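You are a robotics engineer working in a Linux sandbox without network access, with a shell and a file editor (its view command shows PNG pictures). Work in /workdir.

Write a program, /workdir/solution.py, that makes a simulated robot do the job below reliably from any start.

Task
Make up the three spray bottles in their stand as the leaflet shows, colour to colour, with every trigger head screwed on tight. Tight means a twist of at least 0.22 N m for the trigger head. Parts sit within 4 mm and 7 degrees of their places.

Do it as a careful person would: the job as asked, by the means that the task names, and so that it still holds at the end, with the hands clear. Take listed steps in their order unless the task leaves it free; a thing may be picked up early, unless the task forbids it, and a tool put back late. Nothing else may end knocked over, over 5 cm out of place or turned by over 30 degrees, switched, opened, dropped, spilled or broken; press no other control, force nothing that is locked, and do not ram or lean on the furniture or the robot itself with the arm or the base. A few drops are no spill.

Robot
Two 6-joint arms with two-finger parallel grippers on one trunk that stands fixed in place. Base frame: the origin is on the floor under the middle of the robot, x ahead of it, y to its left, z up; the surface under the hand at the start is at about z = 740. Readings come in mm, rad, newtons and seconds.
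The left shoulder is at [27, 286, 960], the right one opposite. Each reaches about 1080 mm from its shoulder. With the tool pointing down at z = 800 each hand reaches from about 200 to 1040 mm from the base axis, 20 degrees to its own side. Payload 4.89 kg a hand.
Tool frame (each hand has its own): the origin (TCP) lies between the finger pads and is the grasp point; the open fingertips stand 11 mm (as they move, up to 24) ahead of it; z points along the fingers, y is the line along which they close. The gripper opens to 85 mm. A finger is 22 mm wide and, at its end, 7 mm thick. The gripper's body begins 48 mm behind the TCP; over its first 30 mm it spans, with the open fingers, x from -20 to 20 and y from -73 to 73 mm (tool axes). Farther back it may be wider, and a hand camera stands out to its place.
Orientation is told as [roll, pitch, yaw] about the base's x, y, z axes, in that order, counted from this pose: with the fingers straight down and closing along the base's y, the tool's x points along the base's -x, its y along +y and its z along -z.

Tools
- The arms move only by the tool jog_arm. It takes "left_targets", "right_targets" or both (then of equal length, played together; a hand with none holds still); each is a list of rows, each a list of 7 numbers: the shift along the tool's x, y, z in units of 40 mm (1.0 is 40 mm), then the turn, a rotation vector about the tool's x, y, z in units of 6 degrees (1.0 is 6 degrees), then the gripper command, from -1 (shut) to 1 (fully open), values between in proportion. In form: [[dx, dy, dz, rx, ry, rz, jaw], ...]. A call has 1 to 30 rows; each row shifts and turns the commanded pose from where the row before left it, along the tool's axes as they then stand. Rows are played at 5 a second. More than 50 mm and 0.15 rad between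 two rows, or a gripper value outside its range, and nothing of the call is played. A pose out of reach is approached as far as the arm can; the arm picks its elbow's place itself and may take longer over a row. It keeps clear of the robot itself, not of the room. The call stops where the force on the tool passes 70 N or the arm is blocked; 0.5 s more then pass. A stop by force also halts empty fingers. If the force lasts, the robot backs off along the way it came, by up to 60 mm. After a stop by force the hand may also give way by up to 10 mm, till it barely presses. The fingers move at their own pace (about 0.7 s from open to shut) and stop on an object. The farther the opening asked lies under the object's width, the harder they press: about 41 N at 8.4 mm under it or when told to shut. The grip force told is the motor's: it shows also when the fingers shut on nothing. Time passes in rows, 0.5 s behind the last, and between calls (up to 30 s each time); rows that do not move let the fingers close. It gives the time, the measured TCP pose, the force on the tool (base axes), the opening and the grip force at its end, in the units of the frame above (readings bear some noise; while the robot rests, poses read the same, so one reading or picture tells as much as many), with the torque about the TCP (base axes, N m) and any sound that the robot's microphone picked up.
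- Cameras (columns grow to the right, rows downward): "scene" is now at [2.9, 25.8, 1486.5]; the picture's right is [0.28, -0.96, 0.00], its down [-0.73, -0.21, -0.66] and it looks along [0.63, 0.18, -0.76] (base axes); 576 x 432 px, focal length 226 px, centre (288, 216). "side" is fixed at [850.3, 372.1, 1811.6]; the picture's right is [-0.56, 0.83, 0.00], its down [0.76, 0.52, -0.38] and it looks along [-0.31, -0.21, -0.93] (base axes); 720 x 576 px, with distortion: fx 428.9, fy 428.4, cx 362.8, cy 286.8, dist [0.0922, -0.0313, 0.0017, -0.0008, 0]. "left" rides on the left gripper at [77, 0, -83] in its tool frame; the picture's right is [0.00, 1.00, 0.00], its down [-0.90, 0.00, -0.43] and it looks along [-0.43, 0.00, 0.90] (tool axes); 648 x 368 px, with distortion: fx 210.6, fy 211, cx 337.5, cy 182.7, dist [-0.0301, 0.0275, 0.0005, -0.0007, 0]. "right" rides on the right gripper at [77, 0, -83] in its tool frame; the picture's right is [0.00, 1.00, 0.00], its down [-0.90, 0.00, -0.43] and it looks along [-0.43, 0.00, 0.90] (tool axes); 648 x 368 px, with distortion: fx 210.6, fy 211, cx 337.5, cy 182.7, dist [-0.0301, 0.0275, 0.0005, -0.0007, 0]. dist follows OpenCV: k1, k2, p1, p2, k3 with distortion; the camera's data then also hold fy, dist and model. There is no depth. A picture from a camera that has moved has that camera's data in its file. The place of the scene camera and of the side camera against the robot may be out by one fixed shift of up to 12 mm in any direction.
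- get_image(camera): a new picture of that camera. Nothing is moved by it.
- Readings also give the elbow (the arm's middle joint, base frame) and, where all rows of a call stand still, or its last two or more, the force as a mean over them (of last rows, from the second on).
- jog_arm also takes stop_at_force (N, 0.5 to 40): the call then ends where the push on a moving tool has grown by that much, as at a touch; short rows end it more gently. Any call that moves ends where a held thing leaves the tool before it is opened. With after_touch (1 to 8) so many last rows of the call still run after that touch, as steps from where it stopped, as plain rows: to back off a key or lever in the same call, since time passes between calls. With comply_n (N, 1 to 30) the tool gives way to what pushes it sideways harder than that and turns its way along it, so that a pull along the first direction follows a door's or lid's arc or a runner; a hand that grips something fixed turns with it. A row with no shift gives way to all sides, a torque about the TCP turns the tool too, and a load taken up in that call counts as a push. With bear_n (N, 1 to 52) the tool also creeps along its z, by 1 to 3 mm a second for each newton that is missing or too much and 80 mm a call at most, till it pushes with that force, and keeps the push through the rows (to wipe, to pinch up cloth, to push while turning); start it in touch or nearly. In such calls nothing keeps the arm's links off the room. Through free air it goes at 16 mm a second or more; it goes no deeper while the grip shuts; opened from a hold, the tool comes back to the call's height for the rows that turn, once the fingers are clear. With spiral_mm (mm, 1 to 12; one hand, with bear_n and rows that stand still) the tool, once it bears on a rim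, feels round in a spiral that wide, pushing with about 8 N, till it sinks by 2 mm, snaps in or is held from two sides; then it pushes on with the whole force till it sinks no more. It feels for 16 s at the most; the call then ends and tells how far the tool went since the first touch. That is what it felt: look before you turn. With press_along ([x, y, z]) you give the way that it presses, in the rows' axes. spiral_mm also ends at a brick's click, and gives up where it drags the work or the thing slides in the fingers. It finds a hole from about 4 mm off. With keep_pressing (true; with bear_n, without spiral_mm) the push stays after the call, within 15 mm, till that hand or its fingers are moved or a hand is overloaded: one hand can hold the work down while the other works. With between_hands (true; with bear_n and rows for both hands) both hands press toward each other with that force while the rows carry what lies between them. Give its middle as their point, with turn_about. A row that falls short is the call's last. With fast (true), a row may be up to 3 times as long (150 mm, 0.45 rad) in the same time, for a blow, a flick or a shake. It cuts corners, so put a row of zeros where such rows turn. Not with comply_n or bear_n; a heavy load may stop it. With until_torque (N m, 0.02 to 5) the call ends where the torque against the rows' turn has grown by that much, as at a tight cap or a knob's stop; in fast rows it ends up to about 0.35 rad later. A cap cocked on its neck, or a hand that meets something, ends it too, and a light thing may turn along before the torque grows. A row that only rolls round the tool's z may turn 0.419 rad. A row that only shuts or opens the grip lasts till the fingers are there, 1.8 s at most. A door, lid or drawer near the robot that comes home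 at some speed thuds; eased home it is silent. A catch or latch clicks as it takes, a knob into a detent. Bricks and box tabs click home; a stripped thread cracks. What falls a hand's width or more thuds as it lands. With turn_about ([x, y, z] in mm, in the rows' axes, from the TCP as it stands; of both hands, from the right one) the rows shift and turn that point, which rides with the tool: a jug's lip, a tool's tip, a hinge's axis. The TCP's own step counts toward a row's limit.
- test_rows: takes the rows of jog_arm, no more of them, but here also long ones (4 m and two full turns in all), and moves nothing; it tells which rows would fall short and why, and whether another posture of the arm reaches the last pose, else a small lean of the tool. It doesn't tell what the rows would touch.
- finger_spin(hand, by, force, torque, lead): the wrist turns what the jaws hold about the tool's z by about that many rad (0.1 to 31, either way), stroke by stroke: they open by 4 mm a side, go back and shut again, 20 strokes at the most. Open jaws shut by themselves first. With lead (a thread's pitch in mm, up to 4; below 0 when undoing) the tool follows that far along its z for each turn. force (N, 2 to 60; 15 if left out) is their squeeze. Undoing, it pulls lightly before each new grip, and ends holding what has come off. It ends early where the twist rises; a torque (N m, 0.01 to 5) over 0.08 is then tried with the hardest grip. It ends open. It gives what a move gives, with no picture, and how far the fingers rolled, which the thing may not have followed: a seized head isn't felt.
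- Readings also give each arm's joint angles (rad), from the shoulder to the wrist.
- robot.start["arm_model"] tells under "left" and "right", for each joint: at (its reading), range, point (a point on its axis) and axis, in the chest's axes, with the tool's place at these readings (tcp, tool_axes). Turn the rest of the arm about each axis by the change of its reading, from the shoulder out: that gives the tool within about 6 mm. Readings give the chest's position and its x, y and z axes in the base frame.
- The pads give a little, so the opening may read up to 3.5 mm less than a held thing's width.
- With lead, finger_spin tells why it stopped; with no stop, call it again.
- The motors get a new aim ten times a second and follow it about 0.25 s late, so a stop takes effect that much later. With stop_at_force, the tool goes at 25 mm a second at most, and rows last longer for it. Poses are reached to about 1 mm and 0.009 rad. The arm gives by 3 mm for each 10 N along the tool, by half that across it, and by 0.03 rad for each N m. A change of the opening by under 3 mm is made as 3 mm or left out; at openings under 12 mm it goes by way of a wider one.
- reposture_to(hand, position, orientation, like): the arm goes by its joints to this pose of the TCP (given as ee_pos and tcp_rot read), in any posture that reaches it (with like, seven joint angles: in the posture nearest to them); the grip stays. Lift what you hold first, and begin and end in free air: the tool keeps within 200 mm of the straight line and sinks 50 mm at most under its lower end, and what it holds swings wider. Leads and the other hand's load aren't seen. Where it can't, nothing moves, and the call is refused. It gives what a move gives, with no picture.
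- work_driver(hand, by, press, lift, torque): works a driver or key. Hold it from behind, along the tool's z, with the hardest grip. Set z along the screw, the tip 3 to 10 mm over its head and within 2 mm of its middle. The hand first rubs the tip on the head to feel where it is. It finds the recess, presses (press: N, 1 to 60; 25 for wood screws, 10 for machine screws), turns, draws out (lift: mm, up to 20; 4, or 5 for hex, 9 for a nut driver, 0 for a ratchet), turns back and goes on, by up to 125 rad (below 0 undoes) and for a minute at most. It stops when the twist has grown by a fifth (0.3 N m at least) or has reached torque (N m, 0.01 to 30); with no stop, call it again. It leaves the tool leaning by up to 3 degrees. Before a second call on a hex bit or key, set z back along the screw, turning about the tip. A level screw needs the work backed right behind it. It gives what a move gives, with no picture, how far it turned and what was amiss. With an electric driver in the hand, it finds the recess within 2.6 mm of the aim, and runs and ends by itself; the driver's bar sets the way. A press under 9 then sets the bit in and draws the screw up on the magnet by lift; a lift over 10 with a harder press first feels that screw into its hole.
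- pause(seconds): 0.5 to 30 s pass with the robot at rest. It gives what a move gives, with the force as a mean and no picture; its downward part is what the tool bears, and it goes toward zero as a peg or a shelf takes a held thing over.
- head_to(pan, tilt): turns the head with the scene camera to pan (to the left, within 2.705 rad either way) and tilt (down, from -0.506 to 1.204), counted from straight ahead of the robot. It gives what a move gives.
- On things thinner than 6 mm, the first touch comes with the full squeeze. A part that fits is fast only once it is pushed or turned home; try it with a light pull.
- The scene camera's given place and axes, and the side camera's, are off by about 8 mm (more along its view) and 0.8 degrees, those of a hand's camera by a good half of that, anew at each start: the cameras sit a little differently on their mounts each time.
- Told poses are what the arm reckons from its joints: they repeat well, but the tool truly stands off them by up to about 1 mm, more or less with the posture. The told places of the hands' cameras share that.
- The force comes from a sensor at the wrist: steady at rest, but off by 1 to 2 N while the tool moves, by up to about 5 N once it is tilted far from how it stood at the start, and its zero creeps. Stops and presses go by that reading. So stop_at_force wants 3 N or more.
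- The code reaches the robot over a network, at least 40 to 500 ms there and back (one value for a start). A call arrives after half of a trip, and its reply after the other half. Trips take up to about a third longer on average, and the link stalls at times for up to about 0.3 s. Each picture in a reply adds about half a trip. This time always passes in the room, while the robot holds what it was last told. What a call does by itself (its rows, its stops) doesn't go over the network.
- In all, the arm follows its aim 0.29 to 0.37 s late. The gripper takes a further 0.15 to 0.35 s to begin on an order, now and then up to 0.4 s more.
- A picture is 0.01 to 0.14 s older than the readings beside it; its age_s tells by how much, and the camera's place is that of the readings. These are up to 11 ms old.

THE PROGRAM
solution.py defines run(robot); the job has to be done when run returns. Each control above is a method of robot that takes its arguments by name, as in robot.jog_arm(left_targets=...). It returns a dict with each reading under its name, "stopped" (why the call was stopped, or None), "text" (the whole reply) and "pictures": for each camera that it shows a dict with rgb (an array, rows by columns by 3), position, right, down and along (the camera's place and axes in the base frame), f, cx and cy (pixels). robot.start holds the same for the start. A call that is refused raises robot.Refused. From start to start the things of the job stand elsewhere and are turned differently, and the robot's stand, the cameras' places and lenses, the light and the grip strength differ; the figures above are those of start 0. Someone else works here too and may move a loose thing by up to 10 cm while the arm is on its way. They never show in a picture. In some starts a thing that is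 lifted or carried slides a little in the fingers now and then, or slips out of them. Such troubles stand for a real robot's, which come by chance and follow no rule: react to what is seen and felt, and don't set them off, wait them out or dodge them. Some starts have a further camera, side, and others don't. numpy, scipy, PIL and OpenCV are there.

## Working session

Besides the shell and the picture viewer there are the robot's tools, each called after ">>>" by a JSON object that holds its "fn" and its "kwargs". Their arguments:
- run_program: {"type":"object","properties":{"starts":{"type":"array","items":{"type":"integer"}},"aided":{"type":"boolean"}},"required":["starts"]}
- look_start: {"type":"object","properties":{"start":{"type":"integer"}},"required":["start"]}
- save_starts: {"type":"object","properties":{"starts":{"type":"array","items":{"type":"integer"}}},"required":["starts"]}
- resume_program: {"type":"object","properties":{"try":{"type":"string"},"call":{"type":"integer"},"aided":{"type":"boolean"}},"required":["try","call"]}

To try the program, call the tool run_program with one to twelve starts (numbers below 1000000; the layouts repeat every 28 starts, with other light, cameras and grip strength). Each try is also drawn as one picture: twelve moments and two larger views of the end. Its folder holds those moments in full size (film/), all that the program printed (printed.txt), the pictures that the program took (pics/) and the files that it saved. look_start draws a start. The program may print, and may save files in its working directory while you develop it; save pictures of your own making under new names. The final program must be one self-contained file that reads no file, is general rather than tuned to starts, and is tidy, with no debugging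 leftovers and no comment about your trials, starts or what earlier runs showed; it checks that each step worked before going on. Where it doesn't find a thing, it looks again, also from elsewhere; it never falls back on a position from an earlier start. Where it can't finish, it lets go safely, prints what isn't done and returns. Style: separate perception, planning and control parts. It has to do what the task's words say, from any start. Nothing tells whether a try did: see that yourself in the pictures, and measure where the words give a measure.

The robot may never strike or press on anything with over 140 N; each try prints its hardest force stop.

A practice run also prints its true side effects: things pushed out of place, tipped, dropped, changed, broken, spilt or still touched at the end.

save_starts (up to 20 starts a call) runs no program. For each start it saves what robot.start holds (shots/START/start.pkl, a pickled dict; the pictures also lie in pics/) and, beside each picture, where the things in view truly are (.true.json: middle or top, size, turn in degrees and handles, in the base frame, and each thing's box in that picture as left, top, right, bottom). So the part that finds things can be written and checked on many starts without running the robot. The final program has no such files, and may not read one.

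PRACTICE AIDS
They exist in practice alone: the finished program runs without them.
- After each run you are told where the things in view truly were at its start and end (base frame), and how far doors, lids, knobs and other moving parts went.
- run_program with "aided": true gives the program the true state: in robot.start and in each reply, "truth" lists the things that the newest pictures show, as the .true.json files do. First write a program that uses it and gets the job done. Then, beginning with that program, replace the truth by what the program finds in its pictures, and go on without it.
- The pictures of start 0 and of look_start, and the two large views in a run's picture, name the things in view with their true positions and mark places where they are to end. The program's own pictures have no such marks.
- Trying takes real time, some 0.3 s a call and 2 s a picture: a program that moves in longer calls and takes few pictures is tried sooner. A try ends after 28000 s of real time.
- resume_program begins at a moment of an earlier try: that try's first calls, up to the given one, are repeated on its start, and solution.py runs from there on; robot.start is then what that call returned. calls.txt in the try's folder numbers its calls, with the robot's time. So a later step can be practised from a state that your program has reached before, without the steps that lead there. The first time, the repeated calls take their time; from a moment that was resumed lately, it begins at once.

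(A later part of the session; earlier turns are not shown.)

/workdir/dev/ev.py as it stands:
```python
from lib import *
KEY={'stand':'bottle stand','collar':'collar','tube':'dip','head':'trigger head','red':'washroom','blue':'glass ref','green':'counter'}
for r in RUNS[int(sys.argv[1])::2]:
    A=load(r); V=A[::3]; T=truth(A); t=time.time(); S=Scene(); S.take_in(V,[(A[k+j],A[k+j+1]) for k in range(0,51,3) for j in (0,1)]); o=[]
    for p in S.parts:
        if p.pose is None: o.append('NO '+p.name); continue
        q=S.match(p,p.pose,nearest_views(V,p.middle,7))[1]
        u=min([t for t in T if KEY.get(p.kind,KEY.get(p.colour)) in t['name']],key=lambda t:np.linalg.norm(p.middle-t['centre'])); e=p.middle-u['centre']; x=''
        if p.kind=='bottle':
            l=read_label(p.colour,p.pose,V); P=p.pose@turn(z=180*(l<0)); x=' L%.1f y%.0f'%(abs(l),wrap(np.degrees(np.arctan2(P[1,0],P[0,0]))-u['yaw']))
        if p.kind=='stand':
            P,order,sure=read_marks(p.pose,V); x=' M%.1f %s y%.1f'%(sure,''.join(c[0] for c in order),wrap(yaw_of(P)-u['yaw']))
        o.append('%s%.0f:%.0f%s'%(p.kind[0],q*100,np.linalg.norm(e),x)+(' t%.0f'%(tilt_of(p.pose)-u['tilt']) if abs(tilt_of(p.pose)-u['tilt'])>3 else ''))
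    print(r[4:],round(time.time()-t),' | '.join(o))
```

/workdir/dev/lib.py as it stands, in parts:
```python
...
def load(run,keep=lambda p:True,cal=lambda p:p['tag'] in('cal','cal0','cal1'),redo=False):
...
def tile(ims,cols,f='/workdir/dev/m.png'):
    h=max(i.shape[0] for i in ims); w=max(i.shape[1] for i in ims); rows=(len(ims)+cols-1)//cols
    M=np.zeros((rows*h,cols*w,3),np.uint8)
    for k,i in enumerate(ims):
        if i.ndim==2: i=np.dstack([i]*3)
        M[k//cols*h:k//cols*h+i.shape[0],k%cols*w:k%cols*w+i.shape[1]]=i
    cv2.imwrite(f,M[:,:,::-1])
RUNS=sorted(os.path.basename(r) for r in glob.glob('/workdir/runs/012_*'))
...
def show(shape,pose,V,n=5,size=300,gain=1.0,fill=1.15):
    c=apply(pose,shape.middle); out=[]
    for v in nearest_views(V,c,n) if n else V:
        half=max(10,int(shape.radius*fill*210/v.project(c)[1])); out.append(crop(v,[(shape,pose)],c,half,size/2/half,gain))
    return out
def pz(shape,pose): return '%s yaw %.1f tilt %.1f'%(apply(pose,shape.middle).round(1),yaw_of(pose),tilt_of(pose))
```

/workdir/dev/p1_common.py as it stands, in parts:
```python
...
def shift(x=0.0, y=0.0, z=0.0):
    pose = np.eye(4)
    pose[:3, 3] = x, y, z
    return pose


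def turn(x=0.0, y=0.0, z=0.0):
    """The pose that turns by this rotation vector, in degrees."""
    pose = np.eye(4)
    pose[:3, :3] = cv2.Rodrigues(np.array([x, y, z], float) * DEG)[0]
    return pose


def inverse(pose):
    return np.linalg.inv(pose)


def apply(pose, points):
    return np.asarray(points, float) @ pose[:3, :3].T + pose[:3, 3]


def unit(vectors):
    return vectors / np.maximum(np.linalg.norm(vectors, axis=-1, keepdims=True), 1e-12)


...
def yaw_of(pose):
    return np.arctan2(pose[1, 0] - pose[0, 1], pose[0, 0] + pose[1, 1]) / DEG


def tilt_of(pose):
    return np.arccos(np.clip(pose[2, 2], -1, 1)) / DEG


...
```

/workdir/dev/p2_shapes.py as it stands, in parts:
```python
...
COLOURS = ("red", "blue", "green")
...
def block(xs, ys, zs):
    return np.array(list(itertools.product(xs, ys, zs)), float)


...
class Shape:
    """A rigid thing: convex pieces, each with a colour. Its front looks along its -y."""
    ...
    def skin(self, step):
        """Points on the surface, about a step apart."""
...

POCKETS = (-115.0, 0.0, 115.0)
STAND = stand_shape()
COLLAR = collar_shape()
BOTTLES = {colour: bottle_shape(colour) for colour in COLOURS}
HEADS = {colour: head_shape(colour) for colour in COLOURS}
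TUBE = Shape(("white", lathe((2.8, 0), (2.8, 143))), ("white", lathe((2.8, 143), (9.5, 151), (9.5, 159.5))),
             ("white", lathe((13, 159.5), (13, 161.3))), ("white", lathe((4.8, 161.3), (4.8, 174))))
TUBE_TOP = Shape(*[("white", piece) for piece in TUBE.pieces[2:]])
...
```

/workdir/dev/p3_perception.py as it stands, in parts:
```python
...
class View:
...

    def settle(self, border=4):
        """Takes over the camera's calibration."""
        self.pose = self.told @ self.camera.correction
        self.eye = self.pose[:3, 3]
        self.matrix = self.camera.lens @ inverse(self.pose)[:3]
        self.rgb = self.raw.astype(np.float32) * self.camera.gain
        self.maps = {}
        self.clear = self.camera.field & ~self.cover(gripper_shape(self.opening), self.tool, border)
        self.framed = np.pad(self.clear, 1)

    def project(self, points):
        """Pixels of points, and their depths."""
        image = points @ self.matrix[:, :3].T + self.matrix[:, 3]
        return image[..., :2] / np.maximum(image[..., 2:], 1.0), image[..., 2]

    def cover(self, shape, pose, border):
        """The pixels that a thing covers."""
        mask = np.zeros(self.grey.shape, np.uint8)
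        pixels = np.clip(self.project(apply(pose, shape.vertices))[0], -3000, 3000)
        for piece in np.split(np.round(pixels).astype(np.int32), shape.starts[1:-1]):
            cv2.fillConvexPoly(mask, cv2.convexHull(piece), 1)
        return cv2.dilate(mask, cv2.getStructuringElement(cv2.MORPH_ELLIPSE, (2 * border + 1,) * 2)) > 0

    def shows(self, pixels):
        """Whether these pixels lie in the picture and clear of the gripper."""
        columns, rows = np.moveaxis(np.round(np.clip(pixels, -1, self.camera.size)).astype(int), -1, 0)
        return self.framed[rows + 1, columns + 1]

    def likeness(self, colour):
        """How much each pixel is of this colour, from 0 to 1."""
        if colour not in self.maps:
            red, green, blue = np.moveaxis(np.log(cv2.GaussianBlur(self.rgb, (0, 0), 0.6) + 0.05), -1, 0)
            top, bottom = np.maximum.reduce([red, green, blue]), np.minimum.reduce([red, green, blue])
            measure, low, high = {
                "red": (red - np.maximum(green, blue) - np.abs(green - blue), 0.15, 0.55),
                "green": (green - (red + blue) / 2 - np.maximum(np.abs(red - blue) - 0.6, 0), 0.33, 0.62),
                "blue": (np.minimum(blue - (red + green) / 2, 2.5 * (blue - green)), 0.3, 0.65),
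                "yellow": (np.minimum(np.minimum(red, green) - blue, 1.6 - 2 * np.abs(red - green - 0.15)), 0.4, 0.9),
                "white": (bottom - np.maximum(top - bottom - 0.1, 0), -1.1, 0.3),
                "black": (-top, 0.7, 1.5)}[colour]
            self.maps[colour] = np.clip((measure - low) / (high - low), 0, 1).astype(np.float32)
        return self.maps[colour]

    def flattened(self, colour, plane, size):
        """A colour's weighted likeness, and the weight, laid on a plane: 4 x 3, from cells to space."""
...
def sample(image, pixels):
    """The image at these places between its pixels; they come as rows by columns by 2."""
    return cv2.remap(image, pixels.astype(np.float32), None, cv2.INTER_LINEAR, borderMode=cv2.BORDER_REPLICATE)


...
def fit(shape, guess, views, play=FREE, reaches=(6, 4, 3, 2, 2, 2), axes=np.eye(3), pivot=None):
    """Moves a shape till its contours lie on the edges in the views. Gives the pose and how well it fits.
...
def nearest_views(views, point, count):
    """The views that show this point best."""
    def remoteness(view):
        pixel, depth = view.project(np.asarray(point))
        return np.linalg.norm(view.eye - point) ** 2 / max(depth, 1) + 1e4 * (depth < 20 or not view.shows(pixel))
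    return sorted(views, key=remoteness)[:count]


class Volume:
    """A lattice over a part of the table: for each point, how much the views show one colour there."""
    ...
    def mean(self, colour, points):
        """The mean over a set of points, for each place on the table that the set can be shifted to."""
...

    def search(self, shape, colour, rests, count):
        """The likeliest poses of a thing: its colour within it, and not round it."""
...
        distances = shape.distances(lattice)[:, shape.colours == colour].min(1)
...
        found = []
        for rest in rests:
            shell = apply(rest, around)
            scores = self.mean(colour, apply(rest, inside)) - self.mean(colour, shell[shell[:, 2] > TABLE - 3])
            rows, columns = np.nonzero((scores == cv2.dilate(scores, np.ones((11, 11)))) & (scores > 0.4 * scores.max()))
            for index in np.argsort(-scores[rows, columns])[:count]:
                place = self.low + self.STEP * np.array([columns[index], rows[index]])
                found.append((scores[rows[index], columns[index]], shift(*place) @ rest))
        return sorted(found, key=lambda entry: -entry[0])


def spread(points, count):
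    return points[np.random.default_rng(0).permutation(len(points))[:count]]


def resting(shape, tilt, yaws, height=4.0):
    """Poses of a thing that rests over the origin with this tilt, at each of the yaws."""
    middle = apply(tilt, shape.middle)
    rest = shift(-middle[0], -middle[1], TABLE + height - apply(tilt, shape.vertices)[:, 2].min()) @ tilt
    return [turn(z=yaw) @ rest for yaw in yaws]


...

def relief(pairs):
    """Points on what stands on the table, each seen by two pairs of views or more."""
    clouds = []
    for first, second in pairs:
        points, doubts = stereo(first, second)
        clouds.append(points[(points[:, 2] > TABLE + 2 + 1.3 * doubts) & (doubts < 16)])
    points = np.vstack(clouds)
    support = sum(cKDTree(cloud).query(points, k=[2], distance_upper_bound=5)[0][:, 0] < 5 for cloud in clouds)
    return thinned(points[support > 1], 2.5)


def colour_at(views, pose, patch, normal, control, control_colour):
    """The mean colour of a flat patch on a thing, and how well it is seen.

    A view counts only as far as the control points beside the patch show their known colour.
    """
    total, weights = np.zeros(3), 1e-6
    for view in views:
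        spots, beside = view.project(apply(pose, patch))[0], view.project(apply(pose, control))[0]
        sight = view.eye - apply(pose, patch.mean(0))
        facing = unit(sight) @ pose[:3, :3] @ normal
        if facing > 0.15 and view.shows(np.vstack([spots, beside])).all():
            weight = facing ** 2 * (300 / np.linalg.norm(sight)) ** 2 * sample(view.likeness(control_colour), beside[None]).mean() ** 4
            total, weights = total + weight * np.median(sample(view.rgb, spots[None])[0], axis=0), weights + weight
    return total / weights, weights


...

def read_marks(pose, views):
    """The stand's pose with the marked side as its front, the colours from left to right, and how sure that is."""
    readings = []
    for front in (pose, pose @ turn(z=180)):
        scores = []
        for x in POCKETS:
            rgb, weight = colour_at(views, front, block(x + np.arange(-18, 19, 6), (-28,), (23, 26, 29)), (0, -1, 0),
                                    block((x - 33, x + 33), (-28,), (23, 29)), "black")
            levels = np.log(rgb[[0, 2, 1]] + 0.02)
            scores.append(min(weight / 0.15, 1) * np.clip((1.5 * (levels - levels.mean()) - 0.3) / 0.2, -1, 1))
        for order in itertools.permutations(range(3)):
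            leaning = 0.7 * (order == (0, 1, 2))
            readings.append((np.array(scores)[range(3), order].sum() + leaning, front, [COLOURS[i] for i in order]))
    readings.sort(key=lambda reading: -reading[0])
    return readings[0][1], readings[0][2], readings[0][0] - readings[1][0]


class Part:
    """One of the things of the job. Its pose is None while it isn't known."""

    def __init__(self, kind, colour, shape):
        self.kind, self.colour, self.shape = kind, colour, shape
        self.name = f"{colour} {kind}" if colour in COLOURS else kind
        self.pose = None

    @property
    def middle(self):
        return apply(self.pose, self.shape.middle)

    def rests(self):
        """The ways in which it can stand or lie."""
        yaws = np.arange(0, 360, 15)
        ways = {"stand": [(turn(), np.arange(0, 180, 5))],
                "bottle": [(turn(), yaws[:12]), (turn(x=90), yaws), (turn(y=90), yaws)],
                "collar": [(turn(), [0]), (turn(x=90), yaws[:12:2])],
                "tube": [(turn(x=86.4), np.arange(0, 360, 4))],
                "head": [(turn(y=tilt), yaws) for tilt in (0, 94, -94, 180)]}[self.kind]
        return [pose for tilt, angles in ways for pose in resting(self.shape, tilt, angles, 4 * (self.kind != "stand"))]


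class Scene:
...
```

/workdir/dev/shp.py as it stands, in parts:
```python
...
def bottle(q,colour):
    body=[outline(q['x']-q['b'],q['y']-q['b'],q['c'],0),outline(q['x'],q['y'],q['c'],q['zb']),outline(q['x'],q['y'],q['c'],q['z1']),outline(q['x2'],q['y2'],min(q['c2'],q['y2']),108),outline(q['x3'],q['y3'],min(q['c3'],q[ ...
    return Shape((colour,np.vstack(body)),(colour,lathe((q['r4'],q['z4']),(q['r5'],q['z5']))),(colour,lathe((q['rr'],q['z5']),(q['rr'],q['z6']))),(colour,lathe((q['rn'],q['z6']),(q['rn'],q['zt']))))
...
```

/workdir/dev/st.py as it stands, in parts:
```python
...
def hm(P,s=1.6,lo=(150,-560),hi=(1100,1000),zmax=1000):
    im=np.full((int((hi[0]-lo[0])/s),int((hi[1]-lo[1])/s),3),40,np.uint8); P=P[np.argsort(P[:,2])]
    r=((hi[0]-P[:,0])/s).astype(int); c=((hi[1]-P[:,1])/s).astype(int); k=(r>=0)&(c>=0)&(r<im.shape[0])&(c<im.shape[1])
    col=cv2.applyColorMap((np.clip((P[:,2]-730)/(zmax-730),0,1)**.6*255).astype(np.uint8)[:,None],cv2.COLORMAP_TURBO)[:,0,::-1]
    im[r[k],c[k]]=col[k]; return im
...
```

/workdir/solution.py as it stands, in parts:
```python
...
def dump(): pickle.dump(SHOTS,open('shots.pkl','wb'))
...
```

View /workdir/dev/m.png

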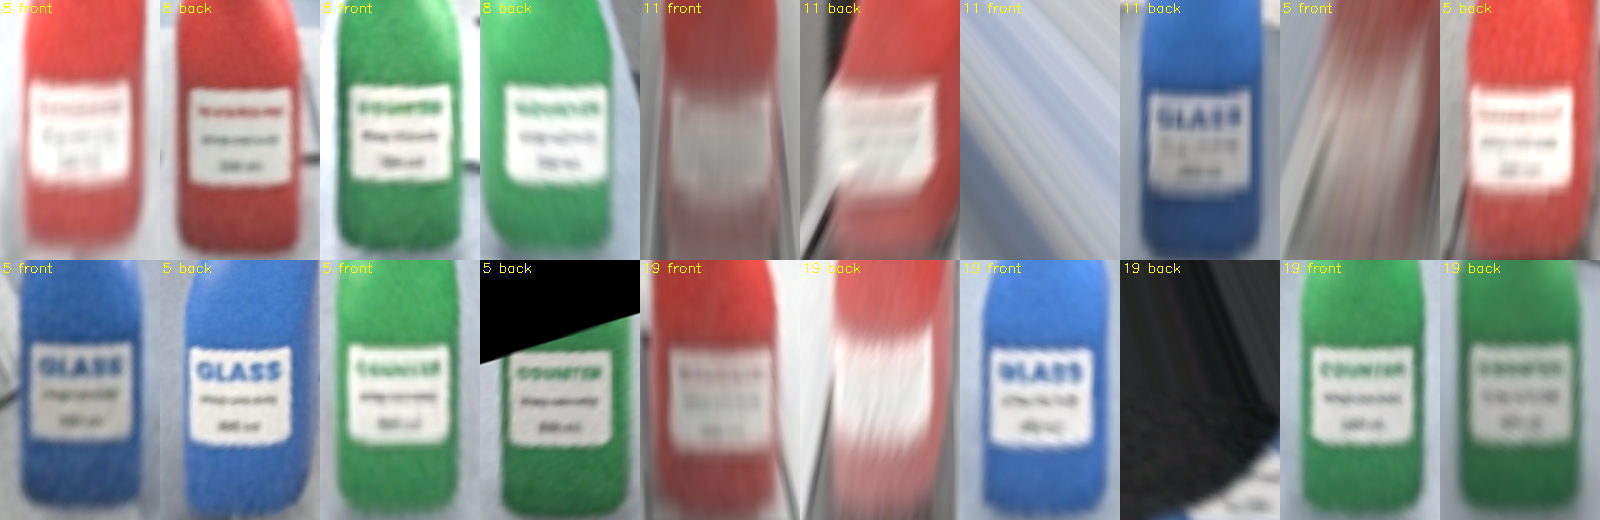

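```bash
cd /workdir/dev
python - <<'EOF'
s=open('p3_perception.py').read()
i=s.index('def colour_at'); s=s[:i]
s=s.replace('''    def search(self, shape, colour, rests, count):
        """The likeliest poses of a thing: its colour within it, and not round it."""
        lattice = shape.lattice(shape.radius / 30 + 0.6, border=10)
        distances = shape.distances(lattice)[:, shape.colours == colour].min(1)
        inside = spread(lattice[distances < -0.5], 90)
        around = spread(lattice[np.abs(distances - 7) < 2], 150)
        found = []
        for rest in rests:
            shell = apply(rest, around)
            scores = self.mean(colour, apply(rest, inside)) - self.mean(colour, shell[shell[:, 2] > TABLE - 3])
''','''    def search(self, part, count=6):
        """Poses of a part, the likeliest first: its colour shows within it, and not round it."""
        inside, around = part.template()
        found = []
        for rest in part.rests():
            shell = apply(rest, around)
            scores = self.mean(part.colour, apply(rest, inside)) - self.mean(part.colour, shell[shell[:, 2] > TABLE - 3])
''').replace("        return sorted(found, key=lambda entry: -entry[0])","        return [pose for _, pose in sorted(found, key=lambda entry: -entry[0])]")
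s=s.replace('''def spread(points, count):
    return points[np.random.default_rng(0).permutation(len(points))[:count]]


''','')
s=s.replace('''        self.framed = np.pad(self.clear, 1)
''','''        self.framed = np.pad(self.clear, 1)

    def hide(self, shape, pose):
        """Leaves out what a held thing covers."""
        self.clear = self.clear & ~self.cover(shape, pose, 3)
        self.framed, self.maps = np.pad(self.clear, 1), {}
''').replace("def settle(self, border=4):","def settle(self, border=2):")
s+='''def read_marks(pose, views):
    """The stand's pose with the marked side as its front, the colours from left to right, and how sure that is."""
    readings = []
    for front in (pose, pose @ turn(z=180)):
        scores = np.zeros((3, 3))
        for pocket, x in enumerate(POCKETS):
            mark = apply(front, block(x + np.arange(-18, 19, 6), (-28,), (23, 26, 29)))
            wall = apply(front, block((x - 33, x + 33), (-28,), (23, 29)))
            total, weights = np.zeros(3), 1e-6
            for view in views:
                spots, beside = view.project(mark)[0], view.project(wall)[0]
                sight = view.eye - mark.mean(0)
                height = -unit(sight) @ front[:3, 1] * 20 * view.camera.lens[0, 0] / np.linalg.norm(sight)
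                if height > 2 and view.shows(np.vstack([spots, beside])).all():
                    weight = (height / 5) ** 2 * sample(view.likeness("black"), beside[None]).mean() ** 2
                    levels = np.log(np.median(sample(view.rgb, spots[None])[0], axis=0)[[0, 2, 1]] + 0.02)
                    total += weight * np.clip((1.5 * (levels - levels.mean()) - 0.35) / 0.2, -1, 1)
                    weights += weight
            scores[pocket] = total / max(weights, 1.0)
        for order in itertools.permutations(range(3)):
            as_in_leaflet = 1.5 * (order == (0, 1, 2))
            readings.append((scores[range(3), order].sum() + as_in_leaflet, front, [COLOURS[i] for i in order]))
    readings.sort(key=lambda reading: -reading[0])
    return readings[0][1], readings[0][2], readings[0][0] - readings[1][0]


class Part:
    """One of the things of the job. Its pose is None while it isn't known."""

    def __init__(self, kind, colour, shape):
        self.kind, self.colour, self.shape = kind, colour, shape
        self.name = f"{colour} {kind}" if colour in COLOURS else kind
        self.pose = None
        self.seat = None

    @property
    def middle(self):
        return apply(self.pose, self.shape.middle)

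    def rests(self):
        """The ways in which it can stand or lie."""
        yaws = np.arange(0, 360, 15)
        ways = {"stand": [(turn(), np.arange(0, 180, 5))],
                "bottle": [(turn(), yaws[:12]), (turn(x=90), yaws), (turn(y=90), yaws)],
                "collar": [(turn(), [0]), (turn(x=90), yaws[:12:2])],
                "tube": [(turn(x=86.4), np.arange(0, 360, 4))],
                "head": [(turn(y=tilt), yaws) for tilt in (0, 94, -94, 180)]}[self.kind]
        return [pose for tilt, angles in ways for pose in resting(self.shape, tilt, angles, 4 * (self.kind != "stand"))]

    def template(self):
        """Points within its coloured pieces, and points just round them."""
        lattice = np.random.default_rng(0).permutation(self.shape.lattice(self.shape.radius / 40 + 0.6, border=10))
        distances = self.shape.distances(lattice)[:, self.shape.colours == self.colour].min(1)
        labelled = (self.kind == "bottle") & (np.abs(lattice[:, 2] - 63) < 30)
        return lattice[(distances < -0.5) & ~labelled][:90], lattice[np.abs(distances - 7) < 2][:150]


class Scene:
    """What the robot knows of the table: the parts, points on everything else, and bare spots."""

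    AREA = (150, -560), (1000, 950)
    GOOD = {"stand": 0.5, "bottle": 0.42, "collar": 0.45, "tube": 0.28, "head": 0.4}

    def __init__(self):
        self.stand = Part("stand", "black", STAND)
        self.bottles = {colour: Part("bottle", colour, BOTTLES[colour]) for colour in COLOURS}
        self.heads = {colour: Part("head", colour, HEADS[colour]) for colour in COLOURS}
        self.collars = [Part("collar", "yellow", COLLAR) for _ in COLOURS]
        self.tubes = [Part("tube", "white", TUBE) for _ in COLOURS]
        self.parts = [self.stand, *self.bottles.values(), *self.heads.values(), *self.collars, *self.tubes]
        self.clutter = np.zeros((0, 3))
        self.spots = np.zeros((0, 3))

    def take_in(self, triplets, area=AREA):
        """Notes what stands on the table, and looks there for all parts that aren't known."""
        views = [triplet[0] for triplet in triplets]
        self.clutter = np.vstack([self.clutter, relief(triplets)])
        self.clear_of_parts()
        volume = Volume(views, *area)
        for part in self.parts:
            if part.pose is None and self.search(part, views, volume):
                self.clear_of_parts()

    def clear_of_parts(self, border=9):
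        """Drops the points that belong to a part."""
        for part in self.parts:
            if part.pose is not None:
                near = np.flatnonzero(np.linalg.norm(self.clutter - part.middle, axis=1) < part.shape.radius + border)
                own = part.shape.distances(apply(inverse(part.pose), self.clutter[near])).min(1) < border
                self.clutter = np.delete(self.clutter, near[own], axis=0)

    def find_spots(self, views):
        """Places between the parts where the table shows no edge: x, y and the bare radius."""
        low, size = np.array(self.AREA[0]), tuple(np.subtract(self.AREA[1], self.AREA[0]) // 3)
        plane = np.array([[3, 0, low[0]], [0, 3, low[1]], [0, 0, TABLE + 3], [0, 0, 1]])
        total = sum(view.flattened("edge", plane, size) for view in views)
        bare = ndimage.distance_transform_edt(total[..., 0] < 0.4 * total[..., 1]) * 3
        known = np.vstack([part.middle[:2] for part in self.parts if part.pose is not None])
        sides = ConvexHull(np.vstack([known, known.mean(0) + block((-20, 20), (-20, 20), (0,))[:, :2]])).equations
        rows, columns = np.nonzero(bare[::7, ::7] > 20)
        spots = np.c_[low + 21 * np.c_[columns, rows], bare[7 * rows, 7 * columns]]
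        self.spots = spots[(spots[:, :2] @ sides[:, :2].T + sides[:, 2]).max(1) < spots[:, 2]]

    def flanges(self):
        """Poses of upright tubes under small, lone clusters of points at about a tube's height."""
        tops = self.clutter[np.abs(self.clutter[:, 2] - TABLE - 168) < 18]
        tall = cKDTree(self.clutter[self.clutter[:, 2] > TABLE + 110, :2])
        for _ in range(8):
            if len(tops):
                inner, outer = (tall.query_ball_point(tops[:, :2], radius, return_length=True) for radius in (19, 50))
                cluster = np.linalg.norm(tops[:, :2] - tops[np.argmax(4 * inner - 3 * outer), :2], axis=1) < 30
                yield shift(*np.median(tops[cluster], axis=0) - 160 * UP)
                tops = tops[~cluster]

    def search(self, part, views, volume):
        """Looks for a part anywhere in a volume. Tells whether it is found."""
        return (part.kind == "tube" and self.choose(part, views, self.flanges())) or self.choose(part, views, volume.search(part))

    def choose(self, part, views, guesses):
        """Takes the guess that fits best, if it fits well and no other part of the kind is there."""
        others = [other.middle for other in self.parts if other is not part and other.pose is not None
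                  and other.shape is part.shape]
        places, best = [], (None, self.GOOD[part.kind])
        for guess in guesses:
            middle = apply(guess, part.shape.middle)
            tries = sum(np.linalg.norm(middle - place) < part.shape.radius / 2 + 15 for place in places)
            if tries < (2 if part.kind in ("stand", "collar") else 6) and len(places) < 30:
                places.append(middle)
                pose, mark = self.match(part, guess, nearest_views(views, middle, 7))
                if mark > best[1] and all(np.linalg.norm(apply(pose, part.shape.middle) - other) > 22 for other in others):
                    best = pose, mark
        if best[0] is not None:
            self.set_pose(part, best[0])
        return best[0] is not None

    def set_pose(self, part, pose):
        """Notes where a part is; what sits on it has gone along."""
        if part.pose is not None:
            for other in self.parts:
                if other.seat is part:
                    self.set_pose(other, pose @ inverse(part.pose) @ other.pose)
        part.pose = pose

    @staticmethod
    def match(part, guess, views):
        if part.kind == "stand":
            return fit(part.shape, guess, views, (30, 30, 1, 0.1, 0.1, 10))
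        if part.kind == "tube" and tilt_of(guess) < 10:
            return fit(part.shape, guess, views, (10, 10, 3, 0.4, 0.4, 1), pivot=apply(guess, (0, 0, 160)))
        return fit(part.shape, guess, views)

    def look_closely(self, part, triplet):
        """Refines a part's pose, or finds it nearby, and what lies round it. Tells whether it is found."""
        middle = part.middle
        low = (np.linalg.norm(self.clutter[:, :2] - middle[:2], axis=1) < part.shape.radius + 25) & (self.clutter[:, 2] < TABLE + 25)
        fresh = relief([triplet])
        self.clutter = np.vstack([self.clutter[~low], fresh[np.linalg.norm(fresh[:, :2] - middle[:2], axis=1) < 200]])
        found = self.choose(part, triplet, [part.pose]) or self.search(part, triplet, Volume(triplet, middle[:2] - 220, middle[:2] + 220))
        self.clear_of_parts(border=6)
        return found

    def bottle_with_load(self, bottle):
        """The shape of a bottle in the stand, with the collar and the tube's top if it has them."""
        pieces = list(zip(bottle.shape.colours, bottle.shape.pieces))
        for part in self.collars + self.tubes:
            if part.seat is bottle:
                shape = COLLAR if part.kind == "collar" else TUBE_TOP
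                pieces += [(part.colour, piece + SEAT_HEIGHTS[part.kind] * UP) for piece in shape.pieces]
        return Shape(*pieces)

    def sight_seat(self, seat, views):
        """Refines the pose of the stand, or of a bottle in it. Tells whether it is where it was."""
        if seat is self.stand:
            pose, mark = fit(STAND, seat.pose, views, (3, 3, 0.5, 0.1, 0.1, 1.5))
        else:
            pose, mark = fit(self.bottle_with_load(seat), seat.pose, views, (3, 3, 0.7, 0.15, 0.15, 4), pivot=apply(seat.pose, (0, 0, 150)))
        if mark > 0.35:
            self.set_pose(seat, pose)
        return mark > 0.35


def held_pose(part, grasp, view):
    """The tool's pose in the frame of the part that it holds, as a view shows it; None if it shows none."""
    pinch = apply(view.tool, (0, 0, 16))
    expected = view.tool @ inverse(grasp)

    def trial(guess, play):
        return fit(part.shape, guess, [view], play, (8, 6, 4, 3, 2, 2, 2), view.tool[:3, :3], pinch)

    pose, mark = trial(expected, (0.5, 0.5, 0.5, 0.4, 0.7, 1))
    if mark < 0.6:
        slid = max((trial(view.tool @ shift(x, 0, 16 + z) @ turn(y=angle) @ shift(z=-16) @ inverse(grasp), (3, 0.5, 3, 0.7, 5, 5))
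                    for x, z in ((0, 0), (0, 6), (-6, 0), (6, 0)) for angle in (0, -10, 10)), key=lambda result: result[1])
        if slid[1] > mark + 0.1:
            pose, mark = slid
    return inverse(pose) @ view.tool if mark > 0.15 else None
'''
s=s.replace('''def relief(pairs):
    """Points on what stands on the table, each seen by two pairs of views or more."""
    clouds = []
    for first, second in pairs:
''','''def relief(triplets):
    """Points on what stands on the table, each seen by two pairs of views or more."""
    clouds = []
    for first, second in (pair for triplet in triplets for pair in itertools.combinations(triplet, 2)):
''')
s=s.replace('''        if colour not in self.maps:
            red''','''        if colour == "edge":
            smooth = np.log(cv2.GaussianBlur(self.rgb, (0, 0), 0.8) + 0.05)
            steep = np.hypot(cv2.Sobel(smooth, -1, 1, 0), cv2.Sobel(smooth, -1, 0, 1)).max(2) > 0.3
            return cv2.dilate(steep.astype(np.float32), np.ones((3, 3)))
        if colour not in self.maps:
            red''')
open('p3_perception.py','w').write(s)
s=open('p2_shapes.py').read()
s=s.replace('''POCKETS = (-115.0, 0.0, 115.0)
''','''POCKETS = (-115.0, 0.0, 115.0)
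SEAT_HEIGHTS = {"bottle": 13.0, "collar": 146.0, "tube": 13.3, "head": 159.7}
''')
open('p2_shapes.py','w').write(s)
s=open('ev.py').read()
s=s.replace("S.take_in(V,[(A[k+j],A[k+j+1]) for k in range(0,51,3) for j in (0,1)]); o=[]","S.take_in([A[k:k+3] for k in range(0,51,3)]); S.find_spots(V); o=[]; pickle.dump(([p.pose for p in S.parts],S.clutter,S.spots),open(f'../runs/{r}/scene.pkl','wb'))")
i=s.index("        if p.kind=='bottle':"); j=s.index("        if p.kind=='stand':"); s=s[:i]+s[j:]
s=s.replace("round(time.time()-t),","round(time.time()-t),len(S.spots),")
open('ev.py','w').write(s)
EOF
export OMP_NUM_THREADS=1; (python ev.py 0 > o0.txt & python ev.py 1 > o1.txt; wait); cat o0.txt o1.txt
cat > t.py <<'EOF'
from lib import *
from st import hm
ims=[]
for r in RUNS[:6]:
    P,C,spots=pickle.load(open(f'../runs/{r}/scene.pkl','rb')); S=Scene()
    im=hm(np.vstack([C]+[apply(p,q.shape.skin(4)) for p,q in zip(P,S.parts) if p is not None]),2.0)
    for x,y,b in spots: cv2.circle(im,(int((1000-y)/2),int((1100-x)/2)),int(b/20),(255,255,255) if b>45 else (130,130,130),-1)
    ims.append(im)
tile(ims,2)
EOF
python t.py
```

```text
start11 41 153 s70:1 M0.1 rbg y0.3 | b66:3 | b60:2 | b66:1 | h65:2 | h61:0 | h52:2 | c79:0 | c70:0 | c67:1 | t49:1 | t47:2 | t45:2
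start19 38 106 s65:0 M1.1 rbg y-0.1 | b71:1 | b72:1 | b60:1 | h64:1 | h59:2 | h49:1 | c77:2 | c72:1 | c56:2 | t45:1 | t43:1 | t42:1
start25 40 134 s74:2 M1.5 rbg y0.5 | b75:3 | b76:3 | b60:3 | h64:3 | h64:1 | h55:2 | c78:2 | c73:3 | c72:2 | t46:1 | t43:1 | t43:2
start4 38 192 s64:1 M4.3 rbg y0.1 | b73:3 | b74:3 | b74:2 | h61:2 | h59:2 | h49:3 | c77:2 | c74:2 | c67:2 | t45:3 | t47:3 | t44:2
start8 41 115 s67:1 M0.0 rbg y0.2 | b73:2 | b78:1 | b63:1 | h65:1 | h66:2 | h55:1 | c77:3 | c65:2 | c63:1 t4 | t48:1 | t47:2 | t45:1
start12 41 196 s70:1 M0.3 rbg y0.4 | b73:1 | b75:0 | b59:2 | h66:2 | h66:2 | h49:1 | c72:1 | c72:1 | c67:1 | t49:0 | t48:1 | t47:2
start22 40 151 s68:1 M0.6 rbg y0.4 | b76:2 | b80:2 | b74:1 | h67:2 | h61:2 | h63:2 | c76:1 | c73:1 | c55:1 t5 | t48:2 | t47:2 | t43:2
start27 40 220 s75:1 M0.6 rbg y0.2 | b70:2 | b54:1 | b70:1 | h62:1 | h65:1 | NO green head | c74:1 | c70:1 t3 | c65:1 | t47:1 | t44:1 | t44:1
start5 38 160 s78:1 M0.2 rbg y-0.3 | b74:1 | b63:1 | b63:2 | h66:2 | h62:2 | h52:1 | c72:1 | c71:1 | c71:1 | t46:2 | t45:1 | t43:1
start9 38 154 s65:1 M1.3 rbg y-0.3 | b69:2 | b61:2 | b57:1 | h72:3 | h63:1 | NO green head | c68:2 | c65:4 t9 | c62:2 | t48:2 | t46:2 | t42:2
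```

View /workdir/dev/m.png

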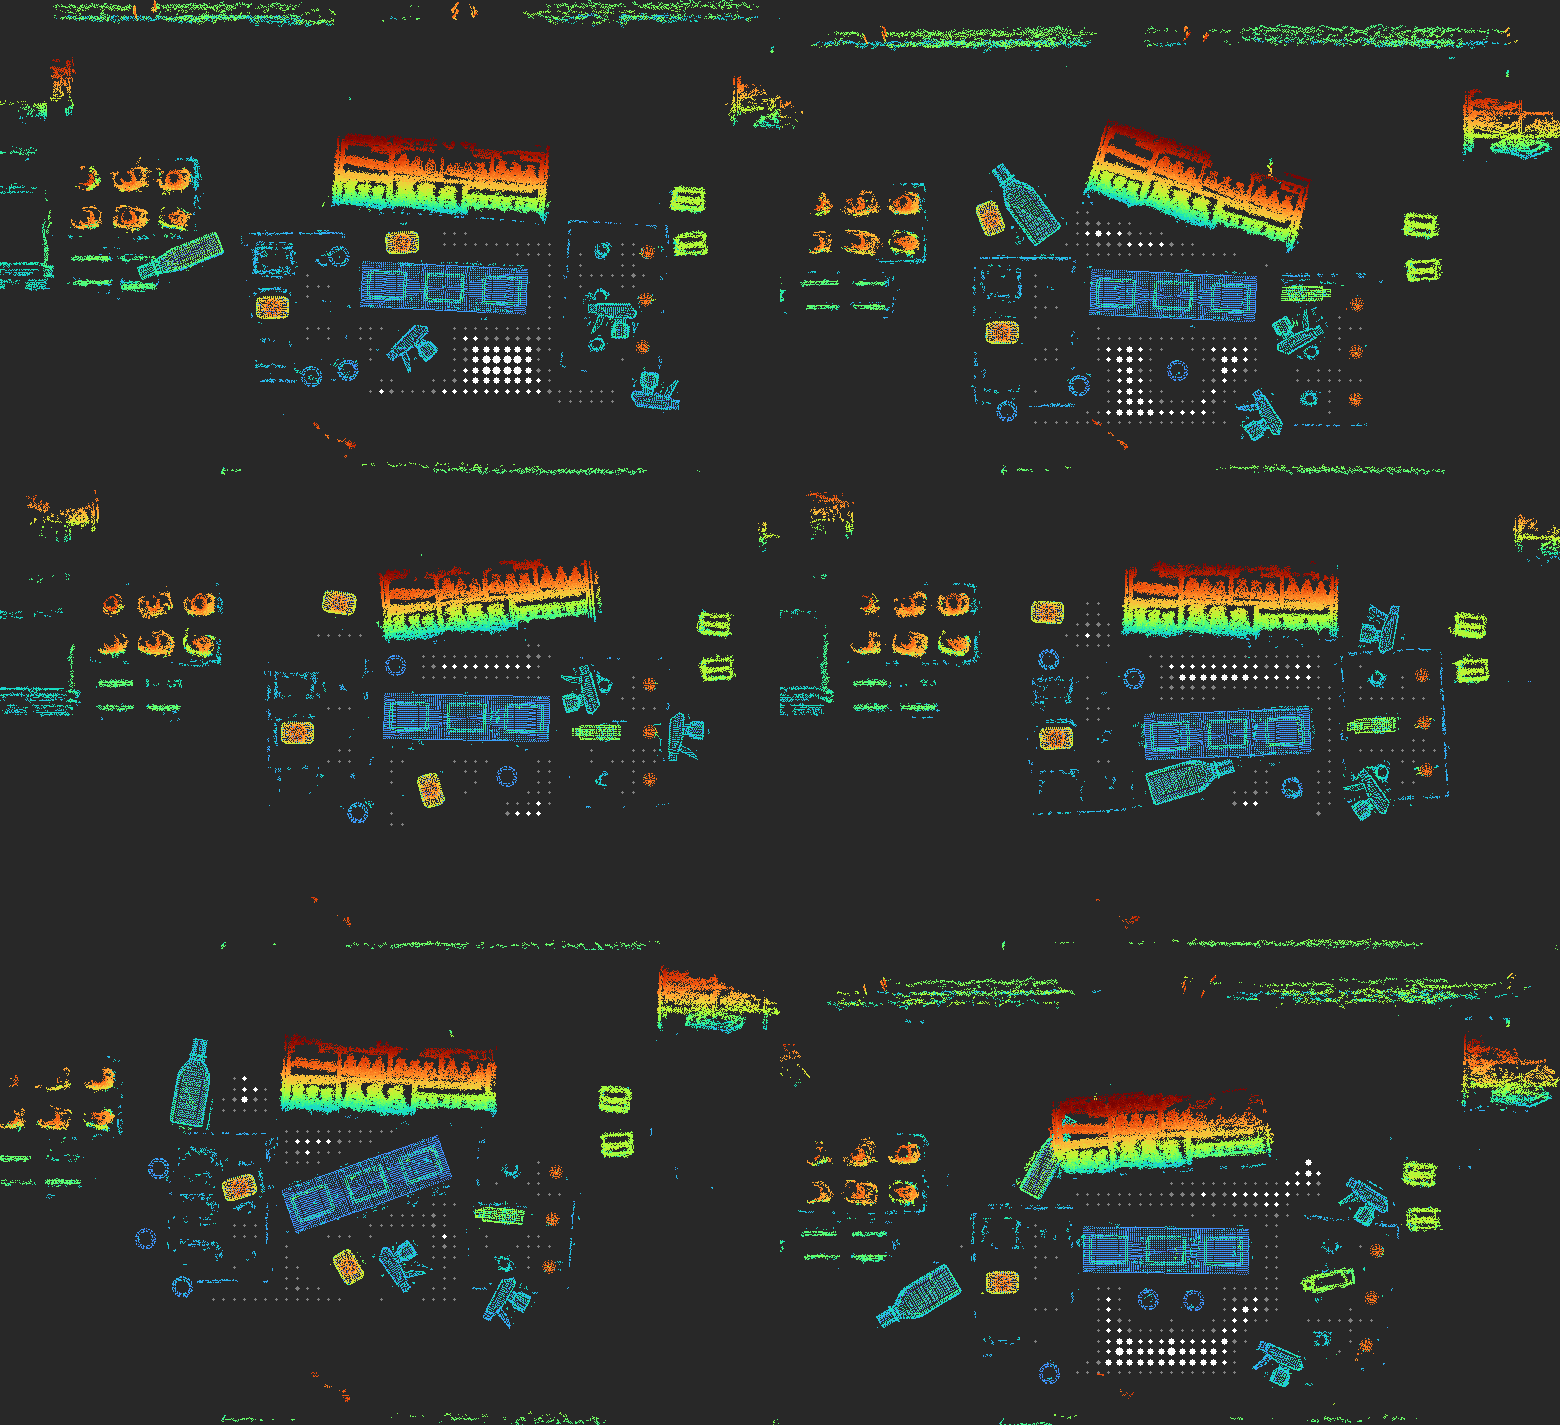

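```bash
cd /workdir/dev; cat > t.py <<'EOF'
from lib import *
ims=[]
for r,c,yaw in (('012_start27',(438,-98),-168),('012_start9',(553,-94),-176),('012_start19',(585,-193),180)):
    V=load(r)[::3]; S=Scene(); p=S.heads['green']; P=shift(*c,782)@turn(z=yaw)@shift(*-p.shape.middle)
    W=nearest_views(V,c+(782,),7); Q,m=fit(p.shape,P,W); print(m,pz(p.shape,Q)); ims+=show(p.shape,Q,W,6,260)
    G=Volume(V,*S.AREA).search(p); print([(i,int(yaw_of(g)),int(tilt_of(g))) for i,g in enumerate(G) if np.linalg.norm(apply(g,p.shape.middle)[:2]-c)<40][:12])
tile(ims,6)
EOF
python t.py
```

```text
0.5015052894360826 [438.3 -99.  780.8] yaw -168.3 tilt 2.0
[(41, -165, 0), (54, 180, 0), (56, 14, 0), (72, 0, 0), (103, 29, 0), (121, -149, 0), (150, -14, 0), (162, 45, 0), (173, -45, 0), (185, 165, 0), (197, -30, 0), (199, -59, 0)]
0.5251092631050153 [553.3 -95.  781. ] yaw -176.3 tilt 1.8
[(86, 0, 0), (104, 180, 0), (144, -14, 0), (157, -165, 0), (158, 14, 0), (172, 165, 0), (208, 29, 0), (211, 150, 0), (219, -75, 0), (228, 135, 0), (232, -90, 0), (234, -149, 0)]
0.4947754692793118 [ 585.2 -194.   782.1] yaw -179.9 tilt 2.1
[(0, -14, 0), (1, 0, 0), (2, 180, 0), (3, 165, 0), (4, 14, 0), (5, -165, 0), (6, -30, 0), (7, 150, 0), (13, -75, 0), (14, 135, 0), (20, 29, 0), (23, -90, 0)]
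```

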